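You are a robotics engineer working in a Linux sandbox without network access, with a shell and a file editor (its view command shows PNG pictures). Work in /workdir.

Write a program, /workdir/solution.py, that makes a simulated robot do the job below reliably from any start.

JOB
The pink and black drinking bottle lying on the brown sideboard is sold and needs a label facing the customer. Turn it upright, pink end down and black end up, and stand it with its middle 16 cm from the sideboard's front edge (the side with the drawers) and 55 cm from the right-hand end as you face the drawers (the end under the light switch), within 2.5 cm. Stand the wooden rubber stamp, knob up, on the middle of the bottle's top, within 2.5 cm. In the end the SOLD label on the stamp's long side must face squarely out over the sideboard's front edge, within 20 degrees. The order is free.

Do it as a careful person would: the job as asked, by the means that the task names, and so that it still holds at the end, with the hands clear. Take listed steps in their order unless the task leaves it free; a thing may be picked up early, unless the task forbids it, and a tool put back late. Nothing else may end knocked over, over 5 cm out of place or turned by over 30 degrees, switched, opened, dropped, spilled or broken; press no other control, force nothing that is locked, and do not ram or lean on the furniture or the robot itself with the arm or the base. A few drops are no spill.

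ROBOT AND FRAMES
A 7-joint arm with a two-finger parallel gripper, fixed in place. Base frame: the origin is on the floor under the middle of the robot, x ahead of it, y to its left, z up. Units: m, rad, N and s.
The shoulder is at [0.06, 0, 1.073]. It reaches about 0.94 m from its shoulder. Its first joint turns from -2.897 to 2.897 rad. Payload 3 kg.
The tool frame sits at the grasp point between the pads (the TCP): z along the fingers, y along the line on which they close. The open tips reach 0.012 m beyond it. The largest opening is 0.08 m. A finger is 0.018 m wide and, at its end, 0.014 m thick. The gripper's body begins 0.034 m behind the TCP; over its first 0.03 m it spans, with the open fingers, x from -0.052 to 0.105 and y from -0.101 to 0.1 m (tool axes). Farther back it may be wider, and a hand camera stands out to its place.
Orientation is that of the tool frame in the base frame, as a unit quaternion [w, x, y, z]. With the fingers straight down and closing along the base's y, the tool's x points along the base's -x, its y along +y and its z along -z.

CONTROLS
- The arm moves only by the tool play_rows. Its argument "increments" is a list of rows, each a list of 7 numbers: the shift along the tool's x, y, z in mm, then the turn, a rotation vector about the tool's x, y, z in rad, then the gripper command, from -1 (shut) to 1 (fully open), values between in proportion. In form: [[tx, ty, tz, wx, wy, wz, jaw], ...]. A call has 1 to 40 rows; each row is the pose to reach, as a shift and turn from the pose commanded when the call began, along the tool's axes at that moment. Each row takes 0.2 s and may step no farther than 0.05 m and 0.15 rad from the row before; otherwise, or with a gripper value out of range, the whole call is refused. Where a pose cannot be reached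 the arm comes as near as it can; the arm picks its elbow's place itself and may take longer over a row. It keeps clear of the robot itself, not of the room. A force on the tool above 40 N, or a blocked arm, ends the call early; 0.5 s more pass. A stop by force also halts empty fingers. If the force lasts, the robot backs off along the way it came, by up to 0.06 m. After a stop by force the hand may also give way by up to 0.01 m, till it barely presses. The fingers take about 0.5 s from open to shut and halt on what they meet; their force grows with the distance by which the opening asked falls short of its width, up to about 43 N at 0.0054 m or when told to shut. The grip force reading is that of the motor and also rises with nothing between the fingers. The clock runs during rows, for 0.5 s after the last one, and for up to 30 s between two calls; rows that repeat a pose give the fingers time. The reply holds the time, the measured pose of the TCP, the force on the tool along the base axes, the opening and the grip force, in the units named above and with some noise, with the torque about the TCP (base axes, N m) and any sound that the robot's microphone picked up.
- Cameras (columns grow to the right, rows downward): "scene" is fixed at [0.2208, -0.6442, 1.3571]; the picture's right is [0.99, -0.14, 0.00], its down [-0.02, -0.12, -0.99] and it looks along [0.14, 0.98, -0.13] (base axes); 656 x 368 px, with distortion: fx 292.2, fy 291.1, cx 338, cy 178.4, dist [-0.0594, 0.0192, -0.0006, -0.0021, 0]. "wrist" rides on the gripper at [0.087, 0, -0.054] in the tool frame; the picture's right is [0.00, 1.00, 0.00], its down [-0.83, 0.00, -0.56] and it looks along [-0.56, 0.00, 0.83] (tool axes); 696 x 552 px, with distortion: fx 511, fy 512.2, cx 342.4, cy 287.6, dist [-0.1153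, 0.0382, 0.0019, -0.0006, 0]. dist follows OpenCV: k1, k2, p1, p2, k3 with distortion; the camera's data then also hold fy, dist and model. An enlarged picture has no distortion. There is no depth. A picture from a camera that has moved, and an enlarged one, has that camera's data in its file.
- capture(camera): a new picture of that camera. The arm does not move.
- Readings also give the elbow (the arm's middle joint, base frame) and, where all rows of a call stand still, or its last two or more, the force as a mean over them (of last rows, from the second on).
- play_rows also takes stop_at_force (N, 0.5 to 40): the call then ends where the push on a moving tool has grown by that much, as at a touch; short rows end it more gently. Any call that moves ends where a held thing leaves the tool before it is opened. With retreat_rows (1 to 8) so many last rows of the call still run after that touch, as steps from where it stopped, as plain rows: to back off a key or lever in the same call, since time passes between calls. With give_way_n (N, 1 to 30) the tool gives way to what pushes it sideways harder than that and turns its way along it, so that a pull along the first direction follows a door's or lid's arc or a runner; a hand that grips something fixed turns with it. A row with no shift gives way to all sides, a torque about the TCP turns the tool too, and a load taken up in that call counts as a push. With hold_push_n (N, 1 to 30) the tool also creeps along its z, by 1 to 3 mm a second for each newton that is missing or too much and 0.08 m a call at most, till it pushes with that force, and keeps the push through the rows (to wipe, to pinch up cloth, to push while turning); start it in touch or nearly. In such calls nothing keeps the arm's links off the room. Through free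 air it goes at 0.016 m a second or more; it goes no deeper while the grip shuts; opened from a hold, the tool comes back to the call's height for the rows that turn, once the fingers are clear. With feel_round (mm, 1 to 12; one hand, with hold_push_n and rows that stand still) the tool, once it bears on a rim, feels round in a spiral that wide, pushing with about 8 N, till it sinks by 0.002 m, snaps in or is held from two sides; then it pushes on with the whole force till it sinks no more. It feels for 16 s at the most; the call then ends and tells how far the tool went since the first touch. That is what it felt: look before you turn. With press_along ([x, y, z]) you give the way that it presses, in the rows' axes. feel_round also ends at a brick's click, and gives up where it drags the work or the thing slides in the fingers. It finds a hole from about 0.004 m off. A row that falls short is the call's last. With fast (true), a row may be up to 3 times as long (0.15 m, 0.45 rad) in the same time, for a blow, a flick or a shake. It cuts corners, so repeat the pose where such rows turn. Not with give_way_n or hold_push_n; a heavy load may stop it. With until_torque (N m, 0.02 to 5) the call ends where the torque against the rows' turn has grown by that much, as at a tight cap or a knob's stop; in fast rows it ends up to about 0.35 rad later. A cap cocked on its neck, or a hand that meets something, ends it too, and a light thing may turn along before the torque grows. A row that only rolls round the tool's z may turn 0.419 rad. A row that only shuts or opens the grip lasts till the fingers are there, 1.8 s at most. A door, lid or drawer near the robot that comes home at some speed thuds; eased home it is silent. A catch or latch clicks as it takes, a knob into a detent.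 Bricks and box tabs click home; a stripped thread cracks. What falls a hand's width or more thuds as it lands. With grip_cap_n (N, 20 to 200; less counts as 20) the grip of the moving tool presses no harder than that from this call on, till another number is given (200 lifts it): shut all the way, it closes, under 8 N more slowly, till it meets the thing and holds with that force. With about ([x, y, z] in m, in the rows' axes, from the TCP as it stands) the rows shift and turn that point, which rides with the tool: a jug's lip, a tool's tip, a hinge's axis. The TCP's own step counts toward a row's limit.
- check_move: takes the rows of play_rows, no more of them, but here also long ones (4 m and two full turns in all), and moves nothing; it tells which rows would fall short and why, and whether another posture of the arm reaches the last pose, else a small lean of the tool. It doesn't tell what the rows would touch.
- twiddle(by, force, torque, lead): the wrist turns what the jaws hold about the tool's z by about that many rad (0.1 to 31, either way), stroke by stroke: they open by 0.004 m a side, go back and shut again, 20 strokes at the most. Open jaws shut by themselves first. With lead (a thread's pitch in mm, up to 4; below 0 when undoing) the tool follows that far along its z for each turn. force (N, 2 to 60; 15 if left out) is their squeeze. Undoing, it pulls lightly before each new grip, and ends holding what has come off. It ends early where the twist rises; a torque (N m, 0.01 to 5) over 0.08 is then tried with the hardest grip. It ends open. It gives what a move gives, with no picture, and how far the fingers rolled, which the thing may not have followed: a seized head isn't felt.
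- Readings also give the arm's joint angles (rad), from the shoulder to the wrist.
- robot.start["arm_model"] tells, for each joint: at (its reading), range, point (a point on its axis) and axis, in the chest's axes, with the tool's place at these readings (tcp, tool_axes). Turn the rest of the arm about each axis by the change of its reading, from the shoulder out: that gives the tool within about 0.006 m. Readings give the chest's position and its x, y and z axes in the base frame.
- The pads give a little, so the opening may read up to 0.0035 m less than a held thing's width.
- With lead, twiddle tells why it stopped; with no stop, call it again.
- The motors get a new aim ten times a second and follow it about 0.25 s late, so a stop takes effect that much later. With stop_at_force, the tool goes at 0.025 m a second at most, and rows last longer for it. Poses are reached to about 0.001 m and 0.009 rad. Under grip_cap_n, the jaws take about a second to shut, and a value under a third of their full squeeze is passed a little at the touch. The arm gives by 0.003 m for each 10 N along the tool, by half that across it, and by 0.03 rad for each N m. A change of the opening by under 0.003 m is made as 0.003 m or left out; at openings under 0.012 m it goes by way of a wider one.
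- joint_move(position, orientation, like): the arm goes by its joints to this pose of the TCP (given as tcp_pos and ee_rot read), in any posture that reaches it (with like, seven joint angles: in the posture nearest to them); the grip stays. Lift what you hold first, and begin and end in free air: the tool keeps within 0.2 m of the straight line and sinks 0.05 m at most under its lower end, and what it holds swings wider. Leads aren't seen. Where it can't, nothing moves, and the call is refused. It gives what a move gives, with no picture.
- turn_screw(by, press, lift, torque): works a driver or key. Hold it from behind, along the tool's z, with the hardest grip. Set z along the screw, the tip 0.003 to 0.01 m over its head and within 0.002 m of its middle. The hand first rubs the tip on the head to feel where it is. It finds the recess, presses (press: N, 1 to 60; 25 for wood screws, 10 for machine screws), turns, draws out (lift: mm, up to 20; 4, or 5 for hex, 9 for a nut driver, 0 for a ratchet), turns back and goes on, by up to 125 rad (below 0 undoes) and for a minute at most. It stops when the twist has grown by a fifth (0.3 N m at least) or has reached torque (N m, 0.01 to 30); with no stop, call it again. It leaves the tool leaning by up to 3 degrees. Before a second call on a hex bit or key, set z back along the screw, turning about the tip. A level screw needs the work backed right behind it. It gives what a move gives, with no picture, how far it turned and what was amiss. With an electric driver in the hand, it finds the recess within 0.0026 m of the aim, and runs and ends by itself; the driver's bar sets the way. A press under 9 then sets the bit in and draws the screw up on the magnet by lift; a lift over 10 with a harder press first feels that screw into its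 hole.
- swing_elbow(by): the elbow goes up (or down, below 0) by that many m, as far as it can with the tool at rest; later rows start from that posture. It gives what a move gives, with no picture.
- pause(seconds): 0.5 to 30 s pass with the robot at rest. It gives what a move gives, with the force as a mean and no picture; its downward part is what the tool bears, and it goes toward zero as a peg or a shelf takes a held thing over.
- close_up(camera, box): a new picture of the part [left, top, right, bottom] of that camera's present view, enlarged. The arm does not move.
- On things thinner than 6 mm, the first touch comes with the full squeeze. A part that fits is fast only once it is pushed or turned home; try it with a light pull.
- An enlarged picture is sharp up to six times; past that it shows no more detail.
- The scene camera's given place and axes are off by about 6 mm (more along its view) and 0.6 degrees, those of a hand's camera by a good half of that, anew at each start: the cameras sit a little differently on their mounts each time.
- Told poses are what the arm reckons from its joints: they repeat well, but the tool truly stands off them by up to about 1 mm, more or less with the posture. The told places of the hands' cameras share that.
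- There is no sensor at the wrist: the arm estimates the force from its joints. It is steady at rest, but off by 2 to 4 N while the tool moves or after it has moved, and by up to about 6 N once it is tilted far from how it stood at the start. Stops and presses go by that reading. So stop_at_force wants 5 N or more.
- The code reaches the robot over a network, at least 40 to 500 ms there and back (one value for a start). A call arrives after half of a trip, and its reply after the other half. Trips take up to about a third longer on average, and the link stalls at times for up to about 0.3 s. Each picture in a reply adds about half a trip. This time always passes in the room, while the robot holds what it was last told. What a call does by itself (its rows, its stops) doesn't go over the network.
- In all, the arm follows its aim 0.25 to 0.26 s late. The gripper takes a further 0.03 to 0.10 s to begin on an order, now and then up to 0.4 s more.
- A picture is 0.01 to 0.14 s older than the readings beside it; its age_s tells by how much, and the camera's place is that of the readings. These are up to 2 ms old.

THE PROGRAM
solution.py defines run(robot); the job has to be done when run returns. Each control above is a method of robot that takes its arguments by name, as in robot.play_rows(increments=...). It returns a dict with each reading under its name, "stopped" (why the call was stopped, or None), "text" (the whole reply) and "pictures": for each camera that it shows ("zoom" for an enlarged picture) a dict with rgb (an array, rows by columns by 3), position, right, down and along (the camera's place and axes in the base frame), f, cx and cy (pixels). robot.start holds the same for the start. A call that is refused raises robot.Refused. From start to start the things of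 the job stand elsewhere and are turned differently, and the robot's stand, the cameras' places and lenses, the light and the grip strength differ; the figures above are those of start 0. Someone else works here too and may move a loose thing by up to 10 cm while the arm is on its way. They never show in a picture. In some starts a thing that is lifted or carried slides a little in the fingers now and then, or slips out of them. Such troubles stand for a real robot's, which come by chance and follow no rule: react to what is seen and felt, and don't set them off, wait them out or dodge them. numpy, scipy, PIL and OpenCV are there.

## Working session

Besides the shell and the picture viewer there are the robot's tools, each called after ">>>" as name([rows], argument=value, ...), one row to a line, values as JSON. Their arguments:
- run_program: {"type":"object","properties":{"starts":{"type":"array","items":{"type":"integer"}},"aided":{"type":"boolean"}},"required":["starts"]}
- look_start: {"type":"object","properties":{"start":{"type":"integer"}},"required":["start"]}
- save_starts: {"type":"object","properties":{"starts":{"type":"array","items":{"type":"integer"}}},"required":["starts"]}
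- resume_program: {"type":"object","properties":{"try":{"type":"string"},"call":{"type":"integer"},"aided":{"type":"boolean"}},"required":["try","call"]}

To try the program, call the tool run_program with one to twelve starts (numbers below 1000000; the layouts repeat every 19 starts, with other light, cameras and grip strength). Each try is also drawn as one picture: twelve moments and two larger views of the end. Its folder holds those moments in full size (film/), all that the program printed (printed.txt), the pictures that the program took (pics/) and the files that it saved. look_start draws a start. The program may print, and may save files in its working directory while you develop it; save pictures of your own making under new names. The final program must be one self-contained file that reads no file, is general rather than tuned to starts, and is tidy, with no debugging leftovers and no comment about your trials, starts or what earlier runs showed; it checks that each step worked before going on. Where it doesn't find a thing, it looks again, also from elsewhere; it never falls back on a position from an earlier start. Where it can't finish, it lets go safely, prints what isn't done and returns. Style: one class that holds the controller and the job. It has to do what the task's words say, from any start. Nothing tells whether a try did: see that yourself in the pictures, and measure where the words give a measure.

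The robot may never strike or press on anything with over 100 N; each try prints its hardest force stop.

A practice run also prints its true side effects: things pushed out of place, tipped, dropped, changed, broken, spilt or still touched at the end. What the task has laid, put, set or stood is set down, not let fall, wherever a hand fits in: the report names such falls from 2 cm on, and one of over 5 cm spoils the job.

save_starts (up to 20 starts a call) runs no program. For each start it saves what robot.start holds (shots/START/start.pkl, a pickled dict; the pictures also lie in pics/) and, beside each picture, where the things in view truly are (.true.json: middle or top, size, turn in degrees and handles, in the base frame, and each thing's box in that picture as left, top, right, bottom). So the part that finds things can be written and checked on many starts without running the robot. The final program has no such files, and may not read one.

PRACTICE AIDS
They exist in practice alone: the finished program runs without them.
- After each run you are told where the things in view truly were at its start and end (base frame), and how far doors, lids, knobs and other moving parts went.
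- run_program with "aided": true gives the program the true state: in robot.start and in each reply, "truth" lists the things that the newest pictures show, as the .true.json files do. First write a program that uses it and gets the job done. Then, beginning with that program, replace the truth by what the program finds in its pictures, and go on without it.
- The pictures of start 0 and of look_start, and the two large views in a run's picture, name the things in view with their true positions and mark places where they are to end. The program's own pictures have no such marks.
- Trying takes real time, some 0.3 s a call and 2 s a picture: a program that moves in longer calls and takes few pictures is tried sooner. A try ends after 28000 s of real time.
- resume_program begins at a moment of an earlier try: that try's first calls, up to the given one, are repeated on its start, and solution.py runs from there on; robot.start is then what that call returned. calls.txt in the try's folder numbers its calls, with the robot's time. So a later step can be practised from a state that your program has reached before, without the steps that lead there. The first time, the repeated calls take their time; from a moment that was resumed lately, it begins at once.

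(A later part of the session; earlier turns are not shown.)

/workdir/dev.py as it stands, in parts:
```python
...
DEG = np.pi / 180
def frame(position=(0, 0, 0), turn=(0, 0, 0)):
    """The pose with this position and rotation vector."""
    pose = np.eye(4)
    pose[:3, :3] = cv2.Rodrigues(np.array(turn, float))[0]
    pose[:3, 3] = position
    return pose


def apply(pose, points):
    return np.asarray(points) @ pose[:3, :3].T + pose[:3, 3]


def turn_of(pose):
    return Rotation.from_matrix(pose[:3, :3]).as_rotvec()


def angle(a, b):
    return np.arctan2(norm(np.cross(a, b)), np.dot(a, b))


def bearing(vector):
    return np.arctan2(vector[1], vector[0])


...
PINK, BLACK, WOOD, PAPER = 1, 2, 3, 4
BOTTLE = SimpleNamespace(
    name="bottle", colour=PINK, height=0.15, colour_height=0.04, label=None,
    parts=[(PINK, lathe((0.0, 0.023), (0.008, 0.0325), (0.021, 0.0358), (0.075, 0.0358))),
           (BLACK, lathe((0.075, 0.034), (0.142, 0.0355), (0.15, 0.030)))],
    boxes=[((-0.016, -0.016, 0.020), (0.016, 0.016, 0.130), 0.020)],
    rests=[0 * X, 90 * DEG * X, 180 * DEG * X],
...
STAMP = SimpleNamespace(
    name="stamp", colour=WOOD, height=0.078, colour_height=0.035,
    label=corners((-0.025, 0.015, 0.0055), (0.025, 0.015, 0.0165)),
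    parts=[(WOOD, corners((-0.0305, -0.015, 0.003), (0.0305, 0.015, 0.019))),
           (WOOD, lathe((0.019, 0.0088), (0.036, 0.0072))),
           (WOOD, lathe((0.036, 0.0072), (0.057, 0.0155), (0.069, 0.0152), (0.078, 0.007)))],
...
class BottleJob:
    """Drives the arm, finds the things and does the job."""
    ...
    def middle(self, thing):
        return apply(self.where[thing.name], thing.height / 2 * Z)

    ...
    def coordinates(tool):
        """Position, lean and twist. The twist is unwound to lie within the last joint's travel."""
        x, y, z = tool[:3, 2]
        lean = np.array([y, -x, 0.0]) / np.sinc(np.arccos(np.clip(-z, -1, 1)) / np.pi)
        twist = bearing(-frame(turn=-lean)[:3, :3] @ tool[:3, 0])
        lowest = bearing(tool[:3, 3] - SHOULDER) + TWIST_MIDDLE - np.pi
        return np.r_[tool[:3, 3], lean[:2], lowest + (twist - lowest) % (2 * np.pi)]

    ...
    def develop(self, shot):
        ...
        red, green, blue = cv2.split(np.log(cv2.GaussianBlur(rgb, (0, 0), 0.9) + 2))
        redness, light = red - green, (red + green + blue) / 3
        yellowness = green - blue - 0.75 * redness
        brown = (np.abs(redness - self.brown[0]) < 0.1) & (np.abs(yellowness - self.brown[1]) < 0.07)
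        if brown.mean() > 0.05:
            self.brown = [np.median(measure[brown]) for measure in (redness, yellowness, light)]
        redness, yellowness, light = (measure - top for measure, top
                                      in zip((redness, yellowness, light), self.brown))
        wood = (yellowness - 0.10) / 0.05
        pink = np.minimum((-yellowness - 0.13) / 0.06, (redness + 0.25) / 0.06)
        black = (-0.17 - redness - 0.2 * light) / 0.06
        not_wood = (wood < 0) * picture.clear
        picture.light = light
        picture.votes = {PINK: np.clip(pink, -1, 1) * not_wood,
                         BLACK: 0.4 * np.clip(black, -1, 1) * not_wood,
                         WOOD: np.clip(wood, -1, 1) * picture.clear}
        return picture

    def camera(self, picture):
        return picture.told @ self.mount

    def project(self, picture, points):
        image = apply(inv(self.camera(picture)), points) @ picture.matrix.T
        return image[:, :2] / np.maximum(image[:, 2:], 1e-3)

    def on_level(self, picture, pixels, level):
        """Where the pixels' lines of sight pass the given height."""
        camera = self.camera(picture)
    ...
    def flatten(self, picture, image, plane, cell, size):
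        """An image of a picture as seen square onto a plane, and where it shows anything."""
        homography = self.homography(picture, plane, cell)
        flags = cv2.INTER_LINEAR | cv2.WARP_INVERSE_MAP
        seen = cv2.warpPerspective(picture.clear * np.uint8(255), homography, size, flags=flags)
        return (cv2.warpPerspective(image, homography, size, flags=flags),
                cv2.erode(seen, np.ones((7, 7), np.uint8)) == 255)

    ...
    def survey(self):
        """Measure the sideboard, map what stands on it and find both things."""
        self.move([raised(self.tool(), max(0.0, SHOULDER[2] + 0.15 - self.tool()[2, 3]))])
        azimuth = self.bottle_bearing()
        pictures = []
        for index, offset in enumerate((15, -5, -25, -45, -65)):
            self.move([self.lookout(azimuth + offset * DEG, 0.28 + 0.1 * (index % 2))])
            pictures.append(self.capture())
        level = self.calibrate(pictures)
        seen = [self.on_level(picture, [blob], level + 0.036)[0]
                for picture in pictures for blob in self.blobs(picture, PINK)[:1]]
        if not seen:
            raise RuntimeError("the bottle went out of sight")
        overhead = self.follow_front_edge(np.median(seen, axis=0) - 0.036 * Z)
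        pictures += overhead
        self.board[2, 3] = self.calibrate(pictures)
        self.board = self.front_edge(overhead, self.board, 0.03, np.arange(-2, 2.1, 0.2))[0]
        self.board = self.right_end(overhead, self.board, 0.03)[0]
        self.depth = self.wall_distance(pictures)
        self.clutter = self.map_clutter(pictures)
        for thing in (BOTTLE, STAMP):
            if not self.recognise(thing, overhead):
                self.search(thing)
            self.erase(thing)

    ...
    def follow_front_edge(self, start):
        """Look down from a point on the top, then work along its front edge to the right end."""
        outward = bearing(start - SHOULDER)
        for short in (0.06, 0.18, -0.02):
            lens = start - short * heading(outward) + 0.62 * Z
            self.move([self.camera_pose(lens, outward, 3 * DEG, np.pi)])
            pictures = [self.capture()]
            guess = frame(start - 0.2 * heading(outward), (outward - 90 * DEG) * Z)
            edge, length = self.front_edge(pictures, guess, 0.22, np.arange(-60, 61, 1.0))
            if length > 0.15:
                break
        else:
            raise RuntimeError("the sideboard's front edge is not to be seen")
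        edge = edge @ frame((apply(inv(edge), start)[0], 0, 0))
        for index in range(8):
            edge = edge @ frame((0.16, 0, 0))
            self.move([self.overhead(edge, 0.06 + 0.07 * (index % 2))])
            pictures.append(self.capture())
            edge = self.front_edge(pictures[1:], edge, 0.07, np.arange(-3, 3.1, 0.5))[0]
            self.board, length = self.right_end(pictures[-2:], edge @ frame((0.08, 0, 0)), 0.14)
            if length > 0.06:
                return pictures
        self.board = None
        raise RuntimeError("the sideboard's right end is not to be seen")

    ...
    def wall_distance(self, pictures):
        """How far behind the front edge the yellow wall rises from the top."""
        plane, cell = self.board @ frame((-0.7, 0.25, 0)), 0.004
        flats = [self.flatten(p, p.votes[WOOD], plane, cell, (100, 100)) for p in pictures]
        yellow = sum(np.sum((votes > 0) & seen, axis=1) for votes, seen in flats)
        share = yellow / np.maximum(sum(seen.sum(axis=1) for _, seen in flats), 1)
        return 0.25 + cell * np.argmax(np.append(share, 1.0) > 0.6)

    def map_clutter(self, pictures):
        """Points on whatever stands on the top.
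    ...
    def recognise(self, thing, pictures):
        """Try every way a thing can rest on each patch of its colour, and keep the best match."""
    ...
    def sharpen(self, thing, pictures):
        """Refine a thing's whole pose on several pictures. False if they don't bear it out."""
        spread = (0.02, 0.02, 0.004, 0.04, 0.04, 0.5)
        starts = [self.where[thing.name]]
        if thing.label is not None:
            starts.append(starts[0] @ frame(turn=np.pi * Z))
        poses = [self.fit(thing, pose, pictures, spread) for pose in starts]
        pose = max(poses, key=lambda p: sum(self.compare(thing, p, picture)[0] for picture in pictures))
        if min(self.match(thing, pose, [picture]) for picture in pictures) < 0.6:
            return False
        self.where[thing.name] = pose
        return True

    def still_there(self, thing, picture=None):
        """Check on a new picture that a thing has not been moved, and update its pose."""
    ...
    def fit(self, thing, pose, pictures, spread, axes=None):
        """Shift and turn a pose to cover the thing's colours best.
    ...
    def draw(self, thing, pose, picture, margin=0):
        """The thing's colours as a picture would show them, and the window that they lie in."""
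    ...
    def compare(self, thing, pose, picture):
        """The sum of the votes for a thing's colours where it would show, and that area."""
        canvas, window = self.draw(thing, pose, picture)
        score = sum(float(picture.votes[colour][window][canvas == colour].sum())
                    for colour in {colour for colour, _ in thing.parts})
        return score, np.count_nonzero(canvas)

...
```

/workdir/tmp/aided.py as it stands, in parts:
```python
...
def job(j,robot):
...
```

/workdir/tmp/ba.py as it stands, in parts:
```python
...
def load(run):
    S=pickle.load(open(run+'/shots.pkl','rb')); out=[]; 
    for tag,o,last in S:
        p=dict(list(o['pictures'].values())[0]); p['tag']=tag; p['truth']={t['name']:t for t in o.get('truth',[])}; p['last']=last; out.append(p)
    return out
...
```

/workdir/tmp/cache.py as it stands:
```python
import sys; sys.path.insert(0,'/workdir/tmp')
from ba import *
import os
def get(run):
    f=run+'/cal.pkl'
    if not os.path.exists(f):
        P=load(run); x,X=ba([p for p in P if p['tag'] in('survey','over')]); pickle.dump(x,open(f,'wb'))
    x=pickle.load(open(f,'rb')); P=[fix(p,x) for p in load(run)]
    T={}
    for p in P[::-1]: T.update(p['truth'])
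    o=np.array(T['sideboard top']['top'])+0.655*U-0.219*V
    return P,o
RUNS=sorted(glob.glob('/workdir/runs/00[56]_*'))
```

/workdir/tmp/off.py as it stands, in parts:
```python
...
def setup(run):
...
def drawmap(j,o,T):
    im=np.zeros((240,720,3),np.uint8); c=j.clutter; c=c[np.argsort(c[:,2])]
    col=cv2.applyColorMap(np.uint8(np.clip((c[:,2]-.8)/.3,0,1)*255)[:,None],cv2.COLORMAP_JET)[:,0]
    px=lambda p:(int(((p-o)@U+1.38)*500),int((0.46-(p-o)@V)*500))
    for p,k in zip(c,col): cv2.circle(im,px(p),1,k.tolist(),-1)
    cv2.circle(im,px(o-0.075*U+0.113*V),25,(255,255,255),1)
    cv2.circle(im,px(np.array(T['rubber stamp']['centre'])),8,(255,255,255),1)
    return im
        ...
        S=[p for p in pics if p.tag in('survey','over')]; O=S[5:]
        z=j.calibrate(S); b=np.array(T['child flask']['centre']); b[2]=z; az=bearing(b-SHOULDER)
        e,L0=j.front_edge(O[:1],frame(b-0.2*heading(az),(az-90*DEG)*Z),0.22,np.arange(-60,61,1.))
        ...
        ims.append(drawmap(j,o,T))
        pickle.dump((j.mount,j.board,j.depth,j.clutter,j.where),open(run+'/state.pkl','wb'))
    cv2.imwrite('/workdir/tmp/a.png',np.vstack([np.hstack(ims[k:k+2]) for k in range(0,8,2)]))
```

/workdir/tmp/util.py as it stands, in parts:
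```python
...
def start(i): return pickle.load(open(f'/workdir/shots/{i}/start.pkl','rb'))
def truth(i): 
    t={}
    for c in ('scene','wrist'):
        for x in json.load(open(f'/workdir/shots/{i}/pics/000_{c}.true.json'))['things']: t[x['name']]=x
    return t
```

```bash
cd /workdir; sed -i 's/if length > 0.06:/if length > 0.12:/' dev.py
cat > tmp/hook.py <<'EOF'


# ---- development logging
import pickle as _pk, time as _tm, traceback as _tb
class _Rec:
    def __init__(s, r, log):
        s.r, s.start, s.Refused, s.calls, s.log = r, r.start, r.Refused, [], log
        s.truth = {t['name']: t for t in r.start.get('truth', [])}; s.n = 0; s.t = 0; s.npic = 0
    def __getattr__(s, name):
        def f(**kw):
            try:
                o = getattr(s.r, name)(**kw)
            except s.Refused as e:
                s.log('   REFUSED', name, e); s.calls.append((name, kw, None)); raise
            s.calls.append((name, kw, o)); s.n += 1; s.t = o.get('time', s.t)
            s.truth.update({t['name']: t for t in o.get('truth', [])})
            if name == 'capture': s.npic += 1
            if o.get('stopped') or (name == 'play_rows' and 'out of reach' in o['text']):
                s.log('   stop', o.get('stopped'), 'reach' if 'out of reach' in o['text'] else '', np.round(o['tcp_pos'], 4), o['force'])
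            if name == 'check_move' and 'every row' not in o['text']: s.log('   check:', o['text'][:260].replace('\n', ' '))
            if 'thud' in o.get('text', ''): s.log('   THUD')
            return o
        return f
def _pose(j, th, P):
    m = apply(P, th.height / 2 * Z)
    return '%s %s tilt %.0f yaw %.0f' % (th.name, np.round(m, 3), angle(P[:3, 2], Z) / DEG, (bearing(P[:3, 1]) / DEG + 270) % 360 - 180)
def run(robot, aided_print=True):
    out = open('log.txt', 'w'); depth = [0]
    def log(*a): print(*a, file=out, flush=True)
    rec = _Rec(robot, log); job = BottleJob(rec)
    def wrap(name):
        g = getattr(job, name)
        def f(*a, **k):
            t0 = _tm.process_time(); th = a[0] if a and hasattr(a[0], 'parts') else (job.held[0] if job.held else None)
            if name in ('transfer', 'inspect', 'search', 'rearrange', 'let_go', 'survey', 'pick', 'carry'): log(' ' * depth[0] + '>', name, th.name if th else '', 'call', rec.n, 'pic', rec.npic, 't', rec.t)
            g0 = job.held[1] if job.held else None
            depth[0] += 1
            try: r = g(*a, **k)
            finally: depth[0] -= 1
            x = ''
            if name == 'plan' and r:
                P = job.where[th.name]; x = 'grasp@%s pick %s place %s n %d %d' % (np.round(r.grasp[:3, 3], 3), np.round(job.coordinates(P @ r.grasp)[3:] / DEG), np.round(job.coordinates(r.target @ r.grasp)[3:] / DEG), len(r.approach), len(r.carry))
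            elif name in ('recognise', 'sharpen', 'still_there') and th.name in job.where:
                x = _pose(job, th, job.where[th.name]); T = rec.truth.get({'bottle': 'child flask', 'stamp': 'rubber stamp'}[th.name])
                if T: x += ' err %s truth tilt %s yaw %s' % (np.round((job.middle(th) - T['centre']) * 1000), T['tilt'], T['yaw'])
            elif name == 'measure_hold':
                d = inv(job.held[1]) @ g0; d = inv(g0) @ job.held[1]; x = 'shift %s turn %s w %s' % (np.round(d[:3, 3] * 1000, 1), np.round(turn_of(d) / DEG, 1), job.reading['grip_width'])
            elif name == 'survey':
                x = 'board %s %.1f depth %.3f clutter %d' % (np.round(job.board[:3, 3], 3), bearing(job.board[:3, 0]) / DEG, job.depth, len(job.clutter))
                _pk.dump((job.mount, job.board, job.depth, job.clutter, job.where), open('state.pkl', 'wb'))
            elif name in ('pick', 'set_down', 'carry'): x = 'w %s q %s' % (job.reading['grip_width'], np.round(job.reading['joint angles'], 2))
            if not (name in ('move', 'travel') and r):
                log(' ' * depth[0] + '<', name, r if isinstance(r, (bool, np.bool_)) or r is None else '', x, 'm%.2f' % job.last_match if name in ('recognise', 'sharpen', 'still_there', 'measure_hold') else '', 'pic', rec.npic, 'cpu %.1f' % (_tm.process_time() - t0))
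            return r
        setattr(job, name, f)
    for name in 'survey transfer plan pick carry set_down measure_hold release let_go inspect search rearrange recognise sharpen still_there move travel'.split(): wrap(name)
    match = job.match; job.last_match = 0
    def m(*a): job.last_match = match(*a); return job.last_match
    job.match = m
    try: job.run()
    except Exception: log(_tb.format_exc()); print(_tb.format_exc()[-600:])
    finally:
        log('END t', rec.t, 'calls', rec.n, 'pics', rec.npic, 'cpu', _tm.process_time())
        _pk.dump((robot.start, rec.calls), open('rec.pkl', 'wb'))
EOF
cat > tmp/mk.sh <<'EOF'
#!/bin/bash
cd /workdir; cat dev.py tmp/hook.py > solution.py; python3 -m py_compile solution.py && echo built
EOF
chmod +x tmp/mk.sh
cat > tmp/off2.py <<'EOF'
from off import *
for run in RUNS[4:]:
    j,pics,o,T=setup(run)
    j.mount,j.board,j.depth,j.clutter,j.where=pickle.load(open(run+'/state.pkl','rb'))
    print(run[-2:])
    def rep(tag,th,n,p,r,t0,P=None):
        P=j.where[th.name] if P is None else P
        t=p.truth.get(n)
        print('  ',tag,r,'err',np.round((apply(P,th.height/2*Z)-t['centre'])*1000) if t else None,'tilt %.0f/%s yaw %.0f/%s'%(angle(P[:3,2],Z)/DEG,t and t['tilt'],(bearing(P[:3,1])/DEG+270)%360-180,t and t['yaw']),'m %.2f t %.1f'%(j.match(th,P,[p]),time.time()-t0))
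    by=lambda tag:[p for p in pics if p.tag==tag]
    for tag in('pre','pre2'):
        p=by(tag)[-1]; t0=time.time(); rep(tag,BOTTLE,'child flask',p,j.still_there(BOTTLE,p),t0)
    S=by('stamp')
    if S:
        t0=time.time(); r=j.recognise(STAMP,S); rep('rec',STAMP,'rubber stamp',S[0],r,t0)
        t0=time.time(); r=j.sharpen(STAMP,S); rep('sharp',STAMP,'rubber stamp',S[0],r,t0)
        P=j.where['stamp']; print('     label margin',[round(j.compare(STAMP,P,p)[0]-j.compare(STAMP,P@frame(turn=np.pi*Z),p)[0]) for p in S],[j.compare(STAMP,P,p)[1] for p in S])
        for tag in('spre','sheld0'):
            p=by(tag)[-1]; t0=time.time(); rep(tag,STAMP,'rubber stamp',p,j.still_there(STAMP,p),t0)
    S=by('stood')+by('stood2')
    if S:
        t0=time.time(); r=j.recognise(BOTTLE,S); rep('rec',BOTTLE,'child flask',S[0],r,t0)
        t0=time.time(); r=j.sharpen(BOTTLE,S); rep('sharp',BOTTLE,'child flask',S[0],r,t0)
        for p in by('sheld1'):
            t0=time.time(); rep('sheld1',BOTTLE,'child flask',p,j.still_there(BOTTLE,p),t0)
    S=by('end')+by('end2')
    if S:
        t0=time.time(); r=j.recognise(STAMP,S); rep('rec',STAMP,'rubber stamp',S[0],r,t0)
        t0=time.time(); r=j.sharpen(STAMP,S); rep('sharp',STAMP,'rubber stamp',S[0],r,t0)
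EOF
cd tmp; python3 off2.py
```

```text
22
   pre True err [-0.  1. -3.] tilt 90/90 yaw 136/135.0 m 0.67 t 0.0
   pre2 True err [ 0.  1. -3.] tilt 90/90 yaw 136/135.0 m 0.89 t 0.1
   rec True err [ 1.  1. -3.] tilt 0/0 yaw -115/-115.0 m 0.78 t 1.1
   sharp True err [ 1.  1. -3.] tilt 2/0 yaw -115/-115.0 m 0.79 t 0.1
     label margin [53, 536] [np.int64(4555), np.int64(5311)]
   spre True err [-3.  1. -3.] tilt 2/0 yaw -115/-115.0 m 0.93 t 0.0
   sheld0 True err [-5.  1. -3.] tilt 2/0 yaw -115/-115.0 m 0.95 t 0.0
   rec True err [ 4.  8. -3.] tilt 0/0 yaw -180/36.0 m 0.80 t 0.3
   sharp True err [-0.  3.  2.] tilt 2/0 yaw 178/36.0 m 0.89 t 0.1
   sheld1 False err [-0.  3.  2.] tilt 2/0 yaw 178/36.0 m 0.18 t 0.0
   rec True err [-0. -1. -3.] tilt 0/0 yaw -53/-52.0 m 0.92 t 0.3
   sharp True err [ 0. -0. -0.] tilt 3/0 yaw -54/-52.0 m 0.95 t 0.1
23
   pre True err [ 0. -1. -2.] tilt 90/90 yaw 135/135.0 m 0.97 t 0.0
   pre2 True err [ 0. -0. -2.] tilt 90/90 yaw 135/135.0 m 0.87 t 0.1
   rec True err [ 1.  1. -2.] tilt 0/0 yaw 64/-115.0 m 0.64 t 0.7
   sharp True err [ 1.  0. -1.] tilt 5/0 yaw 66/-115.0 m 0.67 t 0.2
     label margin [169, 235] [np.int64(4527), np.int64(5244)]
   spre True err [-3.  1. -1.] tilt 5/0 yaw 75/-115.0 m 0.69 t 0.0
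   sheld0 True err [-1.  0. -1.] tilt 5/0 yaw 65/-115.0 m 0.70 t 0.0
   rec True err [ 5.  6. -2.] tilt 0/0 yaw -179/36.0 m 0.77 t 0.4
   sharp True err [0. 1. 3.] tilt 2/0 yaw -179/36.0 m 0.84 t 0.2
   sheld1 True err [0. 0. 3.] tilt 2/0 yaw -177/36.0 m 0.84 t 0.1
   rec True err [ 2.  1. -2.] tilt 0/0 yaw 135/-45.0 m 0.89 t 1.6
   sharp False err [ 2.  1. -2.] tilt 0/0 yaw 135/-45.0 m 0.89 t 0.3
24
   pre True err [-1.  1. -2.] tilt 90/90 yaw 135/135.0 m 0.98 t 0.1
   pre2 True err [-0.  2. -2.] tilt 90/90 yaw 135/135.0 m 0.96 t 0.1
   rec True err [-1.  0. -2.] tilt 0/0 yaw 64/-115.0 m 0.82 t 1.0
   sharp True err [-0.  2. -5.] tilt 3/0 yaw -114/-115.0 m 0.80 t 0.1
     label margin [-49, 249] [np.int64(4421), np.int64(5240)]
   spre True err [ 1.  2. -5.] tilt 3/0 yaw -114/-115.0 m 0.78 t 0.0
   sheld0 True err [ 0.  2. -5.] tilt 3/0 yaw -115/-115.0 m 0.81 t 0.0
   rec True err [ 1.  4. -2.] tilt 0/0 yaw 179/36.0 m 0.80 t 0.2
   sharp True err [-1.  1.  1.] tilt 1/0 yaw -178/36.0 m 0.86 t 0.2
   sheld1 True err [-2. -0.  1.] tilt 1/0 yaw -178/36.0 m 0.78 t 0.1
   rec True err [-0.  1. -2.] tilt 0/0 yaw 135/-45.0 m 0.88 t 1.9
   sharp False err [-0.  1. -2.] tilt 0/0 yaw 135/-45.0 m 0.88 t 0.2
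25
   pre True err [-1. -1. -0.] tilt 90/90 yaw 135/135.0 m 0.98 t 0.1
   pre2 True err [-1. -2. -0.] tilt 90/90 yaw 135/135.0 m 0.79 t 0.1
   rec False err [-1.  1. -0.] tilt 0/0 yaw 66/-115.0 m 0.75 t 1.3
   sharp False err [-1.  1. -0.] tilt 0/0 yaw 66/-115.0 m 0.75 t 0.2
     label margin [-123, -512] [np.int64(4543), np.int64(5404)]
   spre True err [ 0. -1. -0.] tilt 0/0 yaw 67/-115.0 m 0.82 t 0.0
   sheld0 True err [ 9. -5. -1.] tilt 0/8 yaw 60/-117.0 m 0.62 t 0.0
   rec True err [ 4.  4. -0.] tilt 0/0 yaw -138/37.0 m 0.81 t 0.5
   sharp True err [-0.  0.  3.] tilt 2/0 yaw -139/37.0 m 0.86 t 0.2
   sheld1 True err [-1. -0.  3.] tilt 2/0 yaw -137/37.0 m 0.88 t 0.0
26
   pre True err [-4. -2.  2.] tilt 90/90 yaw 135/135.0 m 0.98 t 0.0
   pre2 True err [-4. -3.  2.] tilt 90/90 yaw 135/135.0 m 0.95 t 0.1
   rec True err [-6.  5.  2.] tilt 0/0 yaw 67/-115.0 m 0.52 t 1.2
   sharp False err [-6.  5.  2.] tilt 0/0 yaw 67/-115.0 m 0.52 t 0.2
     label margin [183, 230] [np.int64(4575), np.int64(5492)]
   spre True err [-3.  6.  2.] tilt 0/0 yaw 70/-115.0 m 0.86 t 0.0
   sheld0 True err [-5.  9.  2.] tilt 0/0 yaw 77/-115.0 m 0.83 t 0.0
   rec True err [-3.  1.  2.] tilt 0/0 yaw 180/36.0 m 0.84 t 0.5
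   sharp True err [-3.  0.  4.] tilt 2/0 yaw -179/36.0 m 0.89 t 0.2
   sheld1 True err [-4.  1.  4.] tilt 2/0 yaw 179/36.0 m 0.71 t 0.1
   rec True err [ -28.   73. -172.] tilt 90/0 yaw -149/-45.0 m 0.60 t 0.7
   sharp False err [ -28.   73. -172.] tilt 90/0 yaw -149/-45.0 m 0.60 t 0.1
27
   pre True err [-0.  2. -1.] tilt 90/90 yaw 135/135.0 m 0.94 t 0.0
   pre2 True err [ 0.  1. -1.] tilt 90/90 yaw 135/135.0 m 0.96 t 0.0
   rec True err [-0.  2. -1.] tilt 0/0 yaw 65/-115.0 m 0.78 t 1.2
   sharp True err [ 0.  1. -1.] tilt 3/0 yaw 67/-115.0 m 0.81 t 0.2
     label margin [153, -42] [np.int64(4712), np.int64(5480)]
   spre True err [-1.  2. -1.] tilt 3/0 yaw 68/-115.0 m 0.73 t 0.0
   sheld0 True err [-12.   6.  -1.] tilt 3/0 yaw 98/-115.0 m 0.73 t 0.1
   rec True err [ 2.  5. -1.] tilt 0/0 yaw 180/36.0 m 0.81 t 0.4
   sharp True err [-1.  1.  2.] tilt 2/0 yaw -178/36.0 m 0.87 t 0.2
   sheld1 True err [-1.  0.  2.] tilt 2/0 yaw -176/36.0 m 0.91 t 0.1
29
   pre True err [-3. -1.  2.] tilt 90/90 yaw 135/135.0 m 0.98 t 0.1
   pre2 True err [-3. -1.  2.] tilt 90/90 yaw 135/135.0 m 0.97 t 0.1
   rec True err [0. 0. 2.] tilt 0/0 yaw 64/-115.0 m 0.79 t 1.7
   sharp True err [-0.  1. -0.] tilt 3/0 yaw -114/-115.0 m 0.78 t 0.2
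     label margin [33, 389] [np.int64(4550), np.int64(5368)]
   spre True err [ 0.  1. -0.] tilt 3/0 yaw -115/-115.0 m 0.92 t 0.0
   sheld0 True err [-0.  1. -0.] tilt 3/0 yaw -115/-115.0 m 0.86 t 0.0
   rec True err [-0.  2.  2.] tilt 0/0 yaw -120/36.0 m 0.80 t 0.6
   sharp True err [-2.  0.  5.] tilt 2/0 yaw -118/36.0 m 0.86 t 0.2
   sheld1 True err [-0.  2.  5.] tilt 2/0 yaw -120/36.0 m 0.63 t 0.0
30
   pre True err [-1. -1.  1.] tilt 90/90 yaw 135/135.0 m 0.98 t 0.0
   pre2 True err [-2. -1.  1.] tilt 90/90 yaw 135/135.0 m 0.97 t 0.0
   rec True err [2. 1. 1.] tilt 0/0 yaw 63/-115.0 m 0.83 t 1.0
   sharp True err [1. 1. 0.] tilt 3/0 yaw -113/-115.0 m 0.81 t 0.2
     label margin [35, 310] [np.int64(4516), np.int64(5267)]
   spre True err [1. 1. 0.] tilt 3/0 yaw -115/-115.0 m 0.87 t 0.0
   sheld0 True err [1. 1. 0.] tilt 3/1 yaw -116/-115.0 m 0.92 t 0.0
   rec True err [3. 4. 1.] tilt 0/0 yaw 179/36.0 m 0.79 t 0.4
   sharp True err [1. 1. 4.] tilt 1/0 yaw 180/36.0 m 0.85 t 0.2
   sheld1 True err [2. 2. 4.] tilt 1/0 yaw -179/36.0 m 0.66 t 0.1
   rec True err [2. 0. 1.] tilt 0/0 yaw -48/-49.0 m 0.82 t 0.5
   sharp True err [3. 0. 2.] tilt 2/0 yaw -48/-49.0 m 0.83 t 0.1
```

```bash
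cd /workdir/tmp; cat > v1.py <<'EOF'
from off import *
rows=[]
for run in RUNS[4:]:
    j,pics,o,T=setup(run)
    j.mount,j.board,j.depth,j.clutter,j.where=pickle.load(open(run+'/state.pkl','rb'))
    r=[]
    for p in [p for p in pics if p.tag in('stamp','spre','end')][:4]:
        t=p.truth.get('rubber stamp',T['rubber stamp'])
        c=j.project(p,[t['centre']])[0].astype(int); h=75 if p.tag=='stamp' else 130
        cr=lambda im:cv2.resize(cv2.getRectSubPix(np.float32(im),(2*h,2*h),(float(c[0]),float(c[1]))),(190,190),interpolation=cv2.INTER_AREA)
        r+=[cr(p.rgb[...,::-1]),cr(np.repeat((p.votes[WOOD][...,None]+1)*127,3,2))]
    while len(r)<8:r.append(r[0]*0)
    rows.append(np.hstack(r))
cv2.imwrite('a.png',np.vstack(rows))
EOF
python3 v1.py
```

```text
[ WARN:0@10.305] global loadsave.cpp:1063 imwrite_ Unsupported depth image for selected encoder is fallbacked to CV_8U.
```

View /workdir/tmp/a.png

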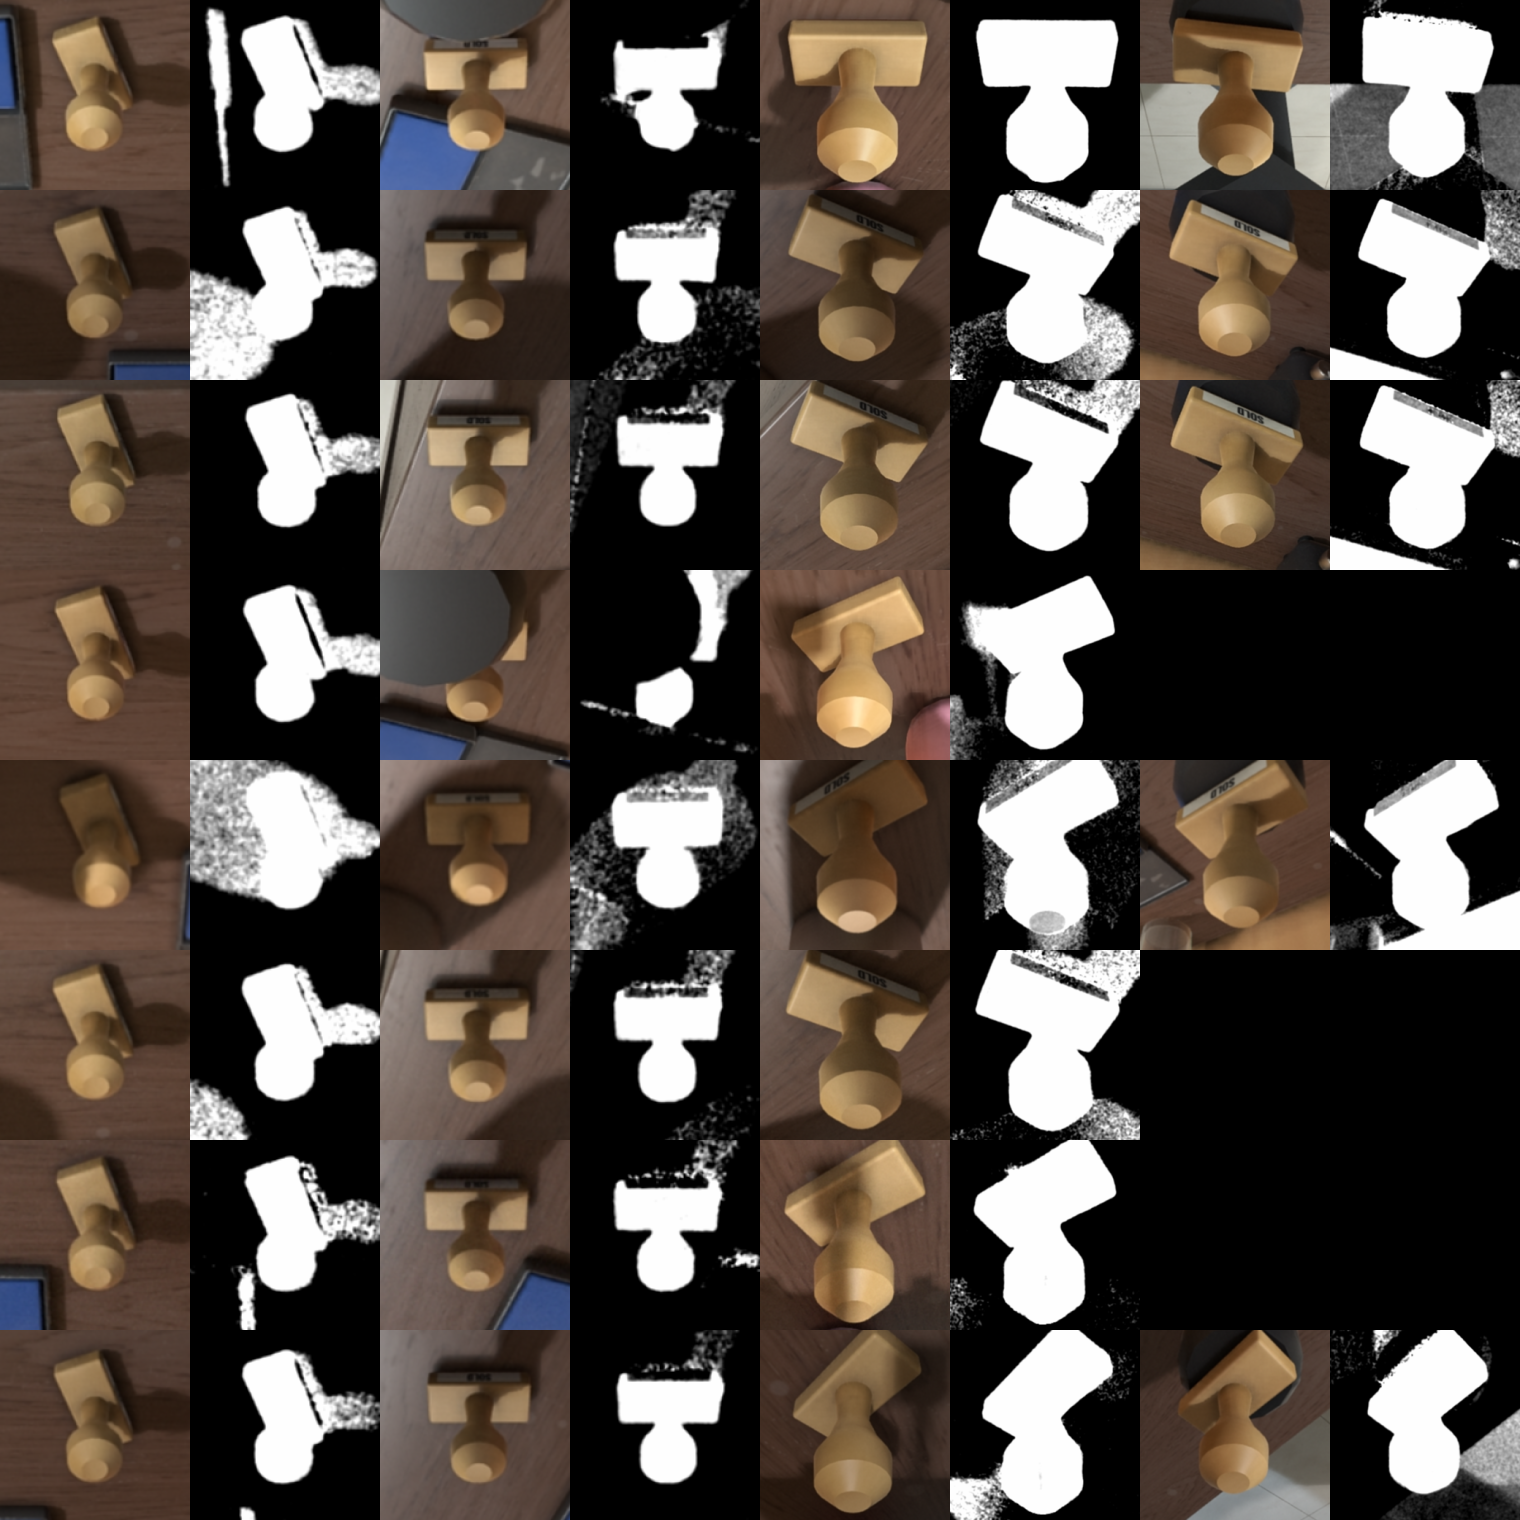

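```bash
cd /workdir/tmp; cat > v2.py <<'EOF'
from off import *
import matplotlib
EOF
python3 v2.py 2>&1 | tail -1
cat > v2.py <<'EOF'
from off import *
rows=[]; D_={}
def feats(j,p):
    r,g,b=cv2.split(np.log(cv2.GaussianBlur(np.float32(p.rgb),(0,0),0.9)+2))
    red=r-g; l=(r+g+b)/3; y=g-b-0.75*red
    off=np.median(l-p.light)
    br=(np.abs(red-.27)<.13)&(np.abs(y+.02)<.08)
    return np.dstack([red-np.median(red[br]),y-np.median(y[br]),p.light])
for run in RUNS[4:]:
    j,pics,o,T=setup(run)
    j.mount,j.board,j.depth,j.clutter,j.where=pickle.load(open(run+'/state.pkl','rb'))
    d={'wood':[],'paper':[],'bg':[]}
    for p in [p for p in pics if p.tag in('stamp','spre','end','end2','over')]:
        t=p.truth.get('rubber stamp')
        if not t or t['tilt']>3: continue
        P=frame(np.array(t['centre'])-0.039*Z+(j.board[2,3]-.8)*Z*0,(t['yaw']+180)*DEG*Z)
        P=j.fit(STAMP,P,[p],(.002,.002,0,0,0,0))
        if j.match(STAMP,P,[p])<.45: continue
        c,w=j.draw(STAMP,P,p,margin=50); F=feats(j,p)[w]; cl=p.clear[w]>0
        er=lambda m,k:cv2.erode(np.uint8(m),np.ones((k,k)))>0
        d['wood'].append(F[er(c==WOOD,7)&cl]); d['paper'].append(F[er(c==PAPER,5)&cl]); d['bg'].append(F[er(c==0,9)&cl])
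    D_[run]={k:np.vstack(v) for k,v in d.items()}
    r=[]
    for a,b,ra,rb in((2,1,(-2,1.5),(-.3,.7)),(0,1,(-.5,.5),(-.3,.7))):
        im=np.zeros((380,380,3),np.float32)
        for ch,k in enumerate(('bg','paper','wood')):
            x=D_[run][k]; H=np.histogram2d(x[:,b],x[:,a],380,[rb,ra])[0][::-1]
            im[...,ch]=np.clip(np.log1p(cv2.GaussianBlur(H,(0,0),1)*(4 if k=='paper' else 1))/2.2,0,1)*255
        im[...,1]=np.maximum(im[...,1],im[...,0]*.35)
        for v in np.arange(-.2,.7,.1): im[int(380-(v-rb[0])/(rb[1]-rb[0])*380),::4]=90 if abs(v)>.01 else 255
        for v in (np.arange(-1.5,1.5,.5) if a==2 else np.arange(-.4,.5,.1)): im[::4,int((v-ra[0])/(ra[1]-ra[0])*380)]=90 if abs(v)>.01 else 255
        r.append(im)
    rows.append(np.hstack(r))
pickle.dump(D_,open('px.pkl','wb'))
cv2.imwrite('a.png',np.uint8(np.vstack([np.hstack(rows[k:k+2]) for k in range(0,8,2)])))
EOF
python3 v2.py
```

```text
ModuleNotFoundError: No module named 'matplotlib'
```

View /workdir/tmp/a.png

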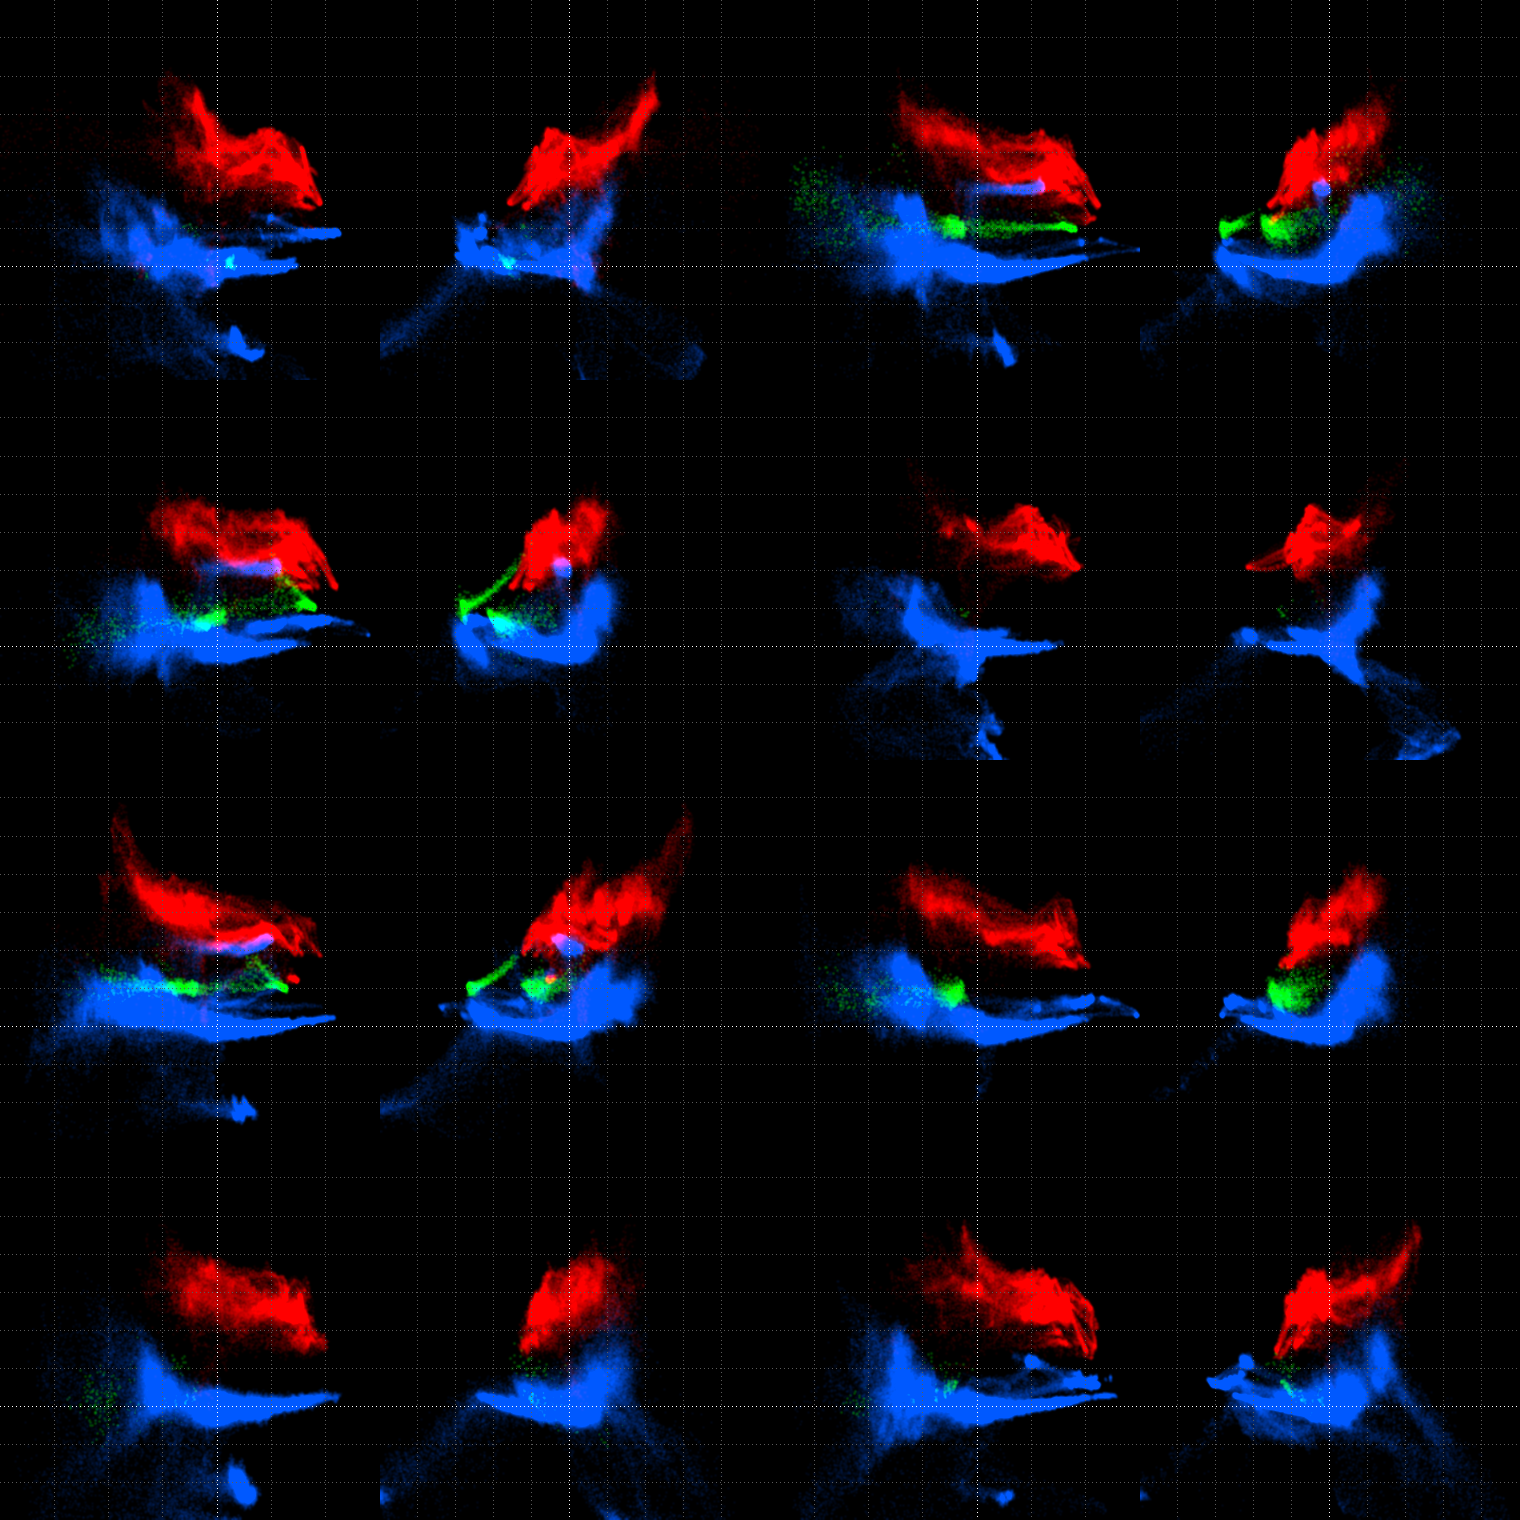

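```bash
cd /workdir; python3 - <<'EOF'
s=open('dev.py').read()
s=s.replace("""        wood = (yellowness - 0.10) / 0.05
""","""        wood = (yellowness - 0.175 + 0.07 * light) / 0.04
""")
s=s.replace("""        picture.light = light
""","""        picture.light, picture.yellowness = light, yellowness
""")
s=s.replace("""                         WOOD: np.clip(wood, -1, 1) * picture.clear}
        return picture
""","""                         WOOD: np.clip(wood, -1, 1) * picture.clear}
        if self.depth is not None:
            self.blank_wall(picture)
        return picture

    def blank_wall(self, picture):
        \"\"\"The wall has the colour of the stamp's wood, so in front of it that colour tells nothing.\"\"\"
        eye = inv(self.board) @ self.camera(picture)
        a, b, c = np.cross(X, self.depth * Y - eye[:3, 3]) @ eye[:3, :3] @ inv(picture.matrix)
        rows, columns = np.indices(picture.clear.shape)
        picture.votes[WOOD][(a * columns + b * rows + c > -0.01) & (picture.votes[WOOD] > 0)] = 0
""")
s=s.replace("""        flats = [self.flatten(p, p.votes[WOOD], plane, cell, (100, 100)) for p in pictures]
        yellow = sum(np.sum((votes > 0) & seen, axis=1) for votes, seen in flats)
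""","""        flats = [self.flatten(p, p.yellowness, plane, cell, (100, 100)) for p in pictures]
        yellow = sum(np.sum((flat > 0.1) & seen, axis=1) for flat, seen in flats)
""")
s=s.replace("""        self.clutter = self.map_clutter(pictures)
""","""        self.clutter = self.map_clutter(pictures)
        for picture in overhead:
            self.blank_wall(picture)
""")
s=s.replace("spread = (0.02, 0.02, 0.004, 0.04, 0.04, 0.5)","spread = (0.02, 0.02, 0.004, 0, 0, 0.5)")
open('dev.py','w').write(s)
s=open('tmp/off2.py').read()
s=s.replace("    print(run[-2:])\n","    print(run[-2:]); [j.blank_wall(p) for p in pics]\n")
s=s.replace("for tag in('pre','pre2'):","for tag in():")
open('tmp/off2.py','w').write(s)
s=open('tmp/v1.py').read()
s=s.replace("('stamp','spre','end')][:4]","('spre','sheld0','sheld1','end')][:4]").replace("    r=[]\n","    r=[]; [j.blank_wall(p) for p in pics]\n").replace("else 130","else 130 if p.tag in('spre','end') else 270").replace("cr(np.repeat((p.votes[WOOD][...,None]+1)*127,3,2))","cr(np.clip(np.dstack([p.votes[BLACK]*2,p.votes[WOOD],p.votes[PINK]]),0,1)*255)")
open('tmp/v1.py','w').write(s)
EOF
cd tmp; python3 off2.py | grep -v " rec True"; python3 v1.py
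```

```text
22
   sharp True err [ 1.  0. -3.] tilt 0/0 yaw -116/-115.0 m 0.92 t 0.1
     label margin [190, 644] [np.int64(4423), np.int64(5244)]
   spre True err [-5.  1. -3.] tilt 0/0 yaw -115/-115.0 m 0.95 t 0.0
   sheld0 True err [-6.  2. -3.] tilt 0/0 yaw -115/-115.0 m 0.95 t 0.1
   sharp True err [-1.  2.  3.] tilt 0/0 yaw 179/36.0 m 0.88 t 0.1
   sheld1 False err [-1.  2.  3.] tilt 0/0 yaw 179/36.0 m 0.18 t 0.0
   sharp True err [-2. -2. -2.] tilt 0/0 yaw -52/-52.0 m 0.95 t 0.1
23
   sharp True err [-0.  0. -2.] tilt 0/0 yaw -115/-115.0 m 0.91 t 0.2
     label margin [164, 562] [np.int64(4284), np.int64(5074)]
   spre True err [-0.  1. -2.] tilt 0/0 yaw -117/-115.0 m 0.91 t 0.0
   sheld0 True err [-1.  1. -2.] tilt 0/0 yaw -116/-115.0 m 0.91 t 0.1
   sharp True err [0. 1. 4.] tilt 0/0 yaw -179/36.0 m 0.84 t 0.1
   sheld1 True err [0. 0. 4.] tilt 0/0 yaw -178/36.0 m 0.83 t 0.1
   sharp True err [ 1. -0. -3.] tilt 0/0 yaw -47/-45.0 m 0.93 t 0.1
24
   sharp True err [ 0.  2. -6.] tilt 0/0 yaw -115/-115.0 m 0.94 t 0.1
     label margin [97, 495] [np.int64(4258), np.int64(5072)]
   spre True err [ 0.  2. -6.] tilt 0/0 yaw -116/-115.0 m 0.91 t 0.0
   sheld0 True err [ 1.  2. -6.] tilt 0/0 yaw -115/-115.0 m 0.91 t 0.0
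   sharp True err [-1.  1.  2.] tilt 0/0 yaw -179/36.0 m 0.86 t 0.1
   sheld1 True err [-2. -0.  2.] tilt 0/0 yaw -178/36.0 m 0.77 t 0.1
   sharp True err [-1. -0. -2.] tilt 0/0 yaw -47/-45.0 m 0.93 t 0.1
25
   sharp False err [-0. -0. -0.] tilt 0/0 yaw -116/-115.0 m 0.93 t 0.1
     label margin [154, 601] [np.int64(4494), np.int64(5394)]
   spre True err [-1.  1. -0.] tilt 0/0 yaw -115/-115.0 m 0.95 t 0.0
   sheld0 True err [-1.  2. -1.] tilt 0/8 yaw -117/-117.0 m 0.90 t 0.0
   sharp True err [-1. -0.  5.] tilt 0/0 yaw -135/37.0 m 0.86 t 0.1
   sheld1 True err [-0. -1.  5.] tilt 0/0 yaw -133/37.0 m 0.88 t 0.0
26
   sharp True err [-2.  3. -3.] tilt 0/0 yaw -114/-115.0 m 0.94 t 0.1
     label margin [135, 492] [np.int64(4438), np.int64(5294)]
   spre True err [-2.  3. -3.] tilt 0/0 yaw -115/-115.0 m 0.89 t 0.0
   sheld0 True err [-1.  2. -3.] tilt 0/0 yaw -114/-115.0 m 0.89 t 0.0
   sharp True err [-4. -0.  5.] tilt 0/0 yaw -180/36.0 m 0.88 t 0.1
   sheld1 True err [-4.  1.  5.] tilt 0/0 yaw -179/36.0 m 0.70 t 0.0
   sharp True err [-4.  1. -2.] tilt 0/0 yaw -42/-45.0 m 0.92 t 0.1
27
   sharp True err [ 1.  1. -3.] tilt 0/0 yaw -116/-115.0 m 0.94 t 0.1
     label margin [114, 553] [np.int64(4483), np.int64(5342)]
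   spre True err [-0.  2. -3.] tilt 0/0 yaw -115/-115.0 m 0.91 t 0.0
   sheld0 True err [-1.  3. -3.] tilt 0/0 yaw -116/-115.0 m 0.91 t 0.0
   sharp True err [-1.  1.  4.] tilt 0/0 yaw -177/36.0 m 0.87 t 0.1
   sheld1 True err [-1.  0.  4.] tilt 0/0 yaw -178/36.0 m 0.92 t 0.0
29
   sharp True err [-0.  1. -1.] tilt 0/0 yaw -115/-115.0 m 0.92 t 0.1
     label margin [165, 528] [np.int64(4416), np.int64(5264)]
   spre True err [-1.  2. -1.] tilt 0/0 yaw -114/-115.0 m 0.95 t 0.0
   sheld0 True err [-2.  3. -1.] tilt 0/0 yaw -115/-115.0 m 0.94 t 0.0
   sharp True err [-2.  0.  5.] tilt 0/0 yaw -118/36.0 m 0.84 t 0.2
   sheld1 True err [0. 2. 5.] tilt 0/0 yaw -119/36.0 m 0.64 t 0.1
30
   sharp True err [ 2.  2. -1.] tilt 0/0 yaw -115/-115.0 m 0.92 t 0.1
     label margin [178, 519] [np.int64(4338), np.int64(5145)]
   spre True err [-0.  3. -1.] tilt 0/0 yaw -115/-115.0 m 0.94 t 0.0
   sheld0 True err [-0.  3. -1.] tilt 0/1 yaw -115/-115.0 m 0.95 t 0.0
   sharp True err [0. 0. 5.] tilt 0/0 yaw 180/36.0 m 0.84 t 0.1
   sheld1 True err [2. 1. 5.] tilt 0/0 yaw -179/36.0 m 0.65 t 0.0
   sharp True err [2. 0. 1.] tilt 0/0 yaw -47/-49.0 m 0.96 t 0.1[ WARN:0@6.694] global loadsave.cpp:1063 imwrite_ Unsupported depth image for selected encoder is fallbacked to CV_8U.
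```

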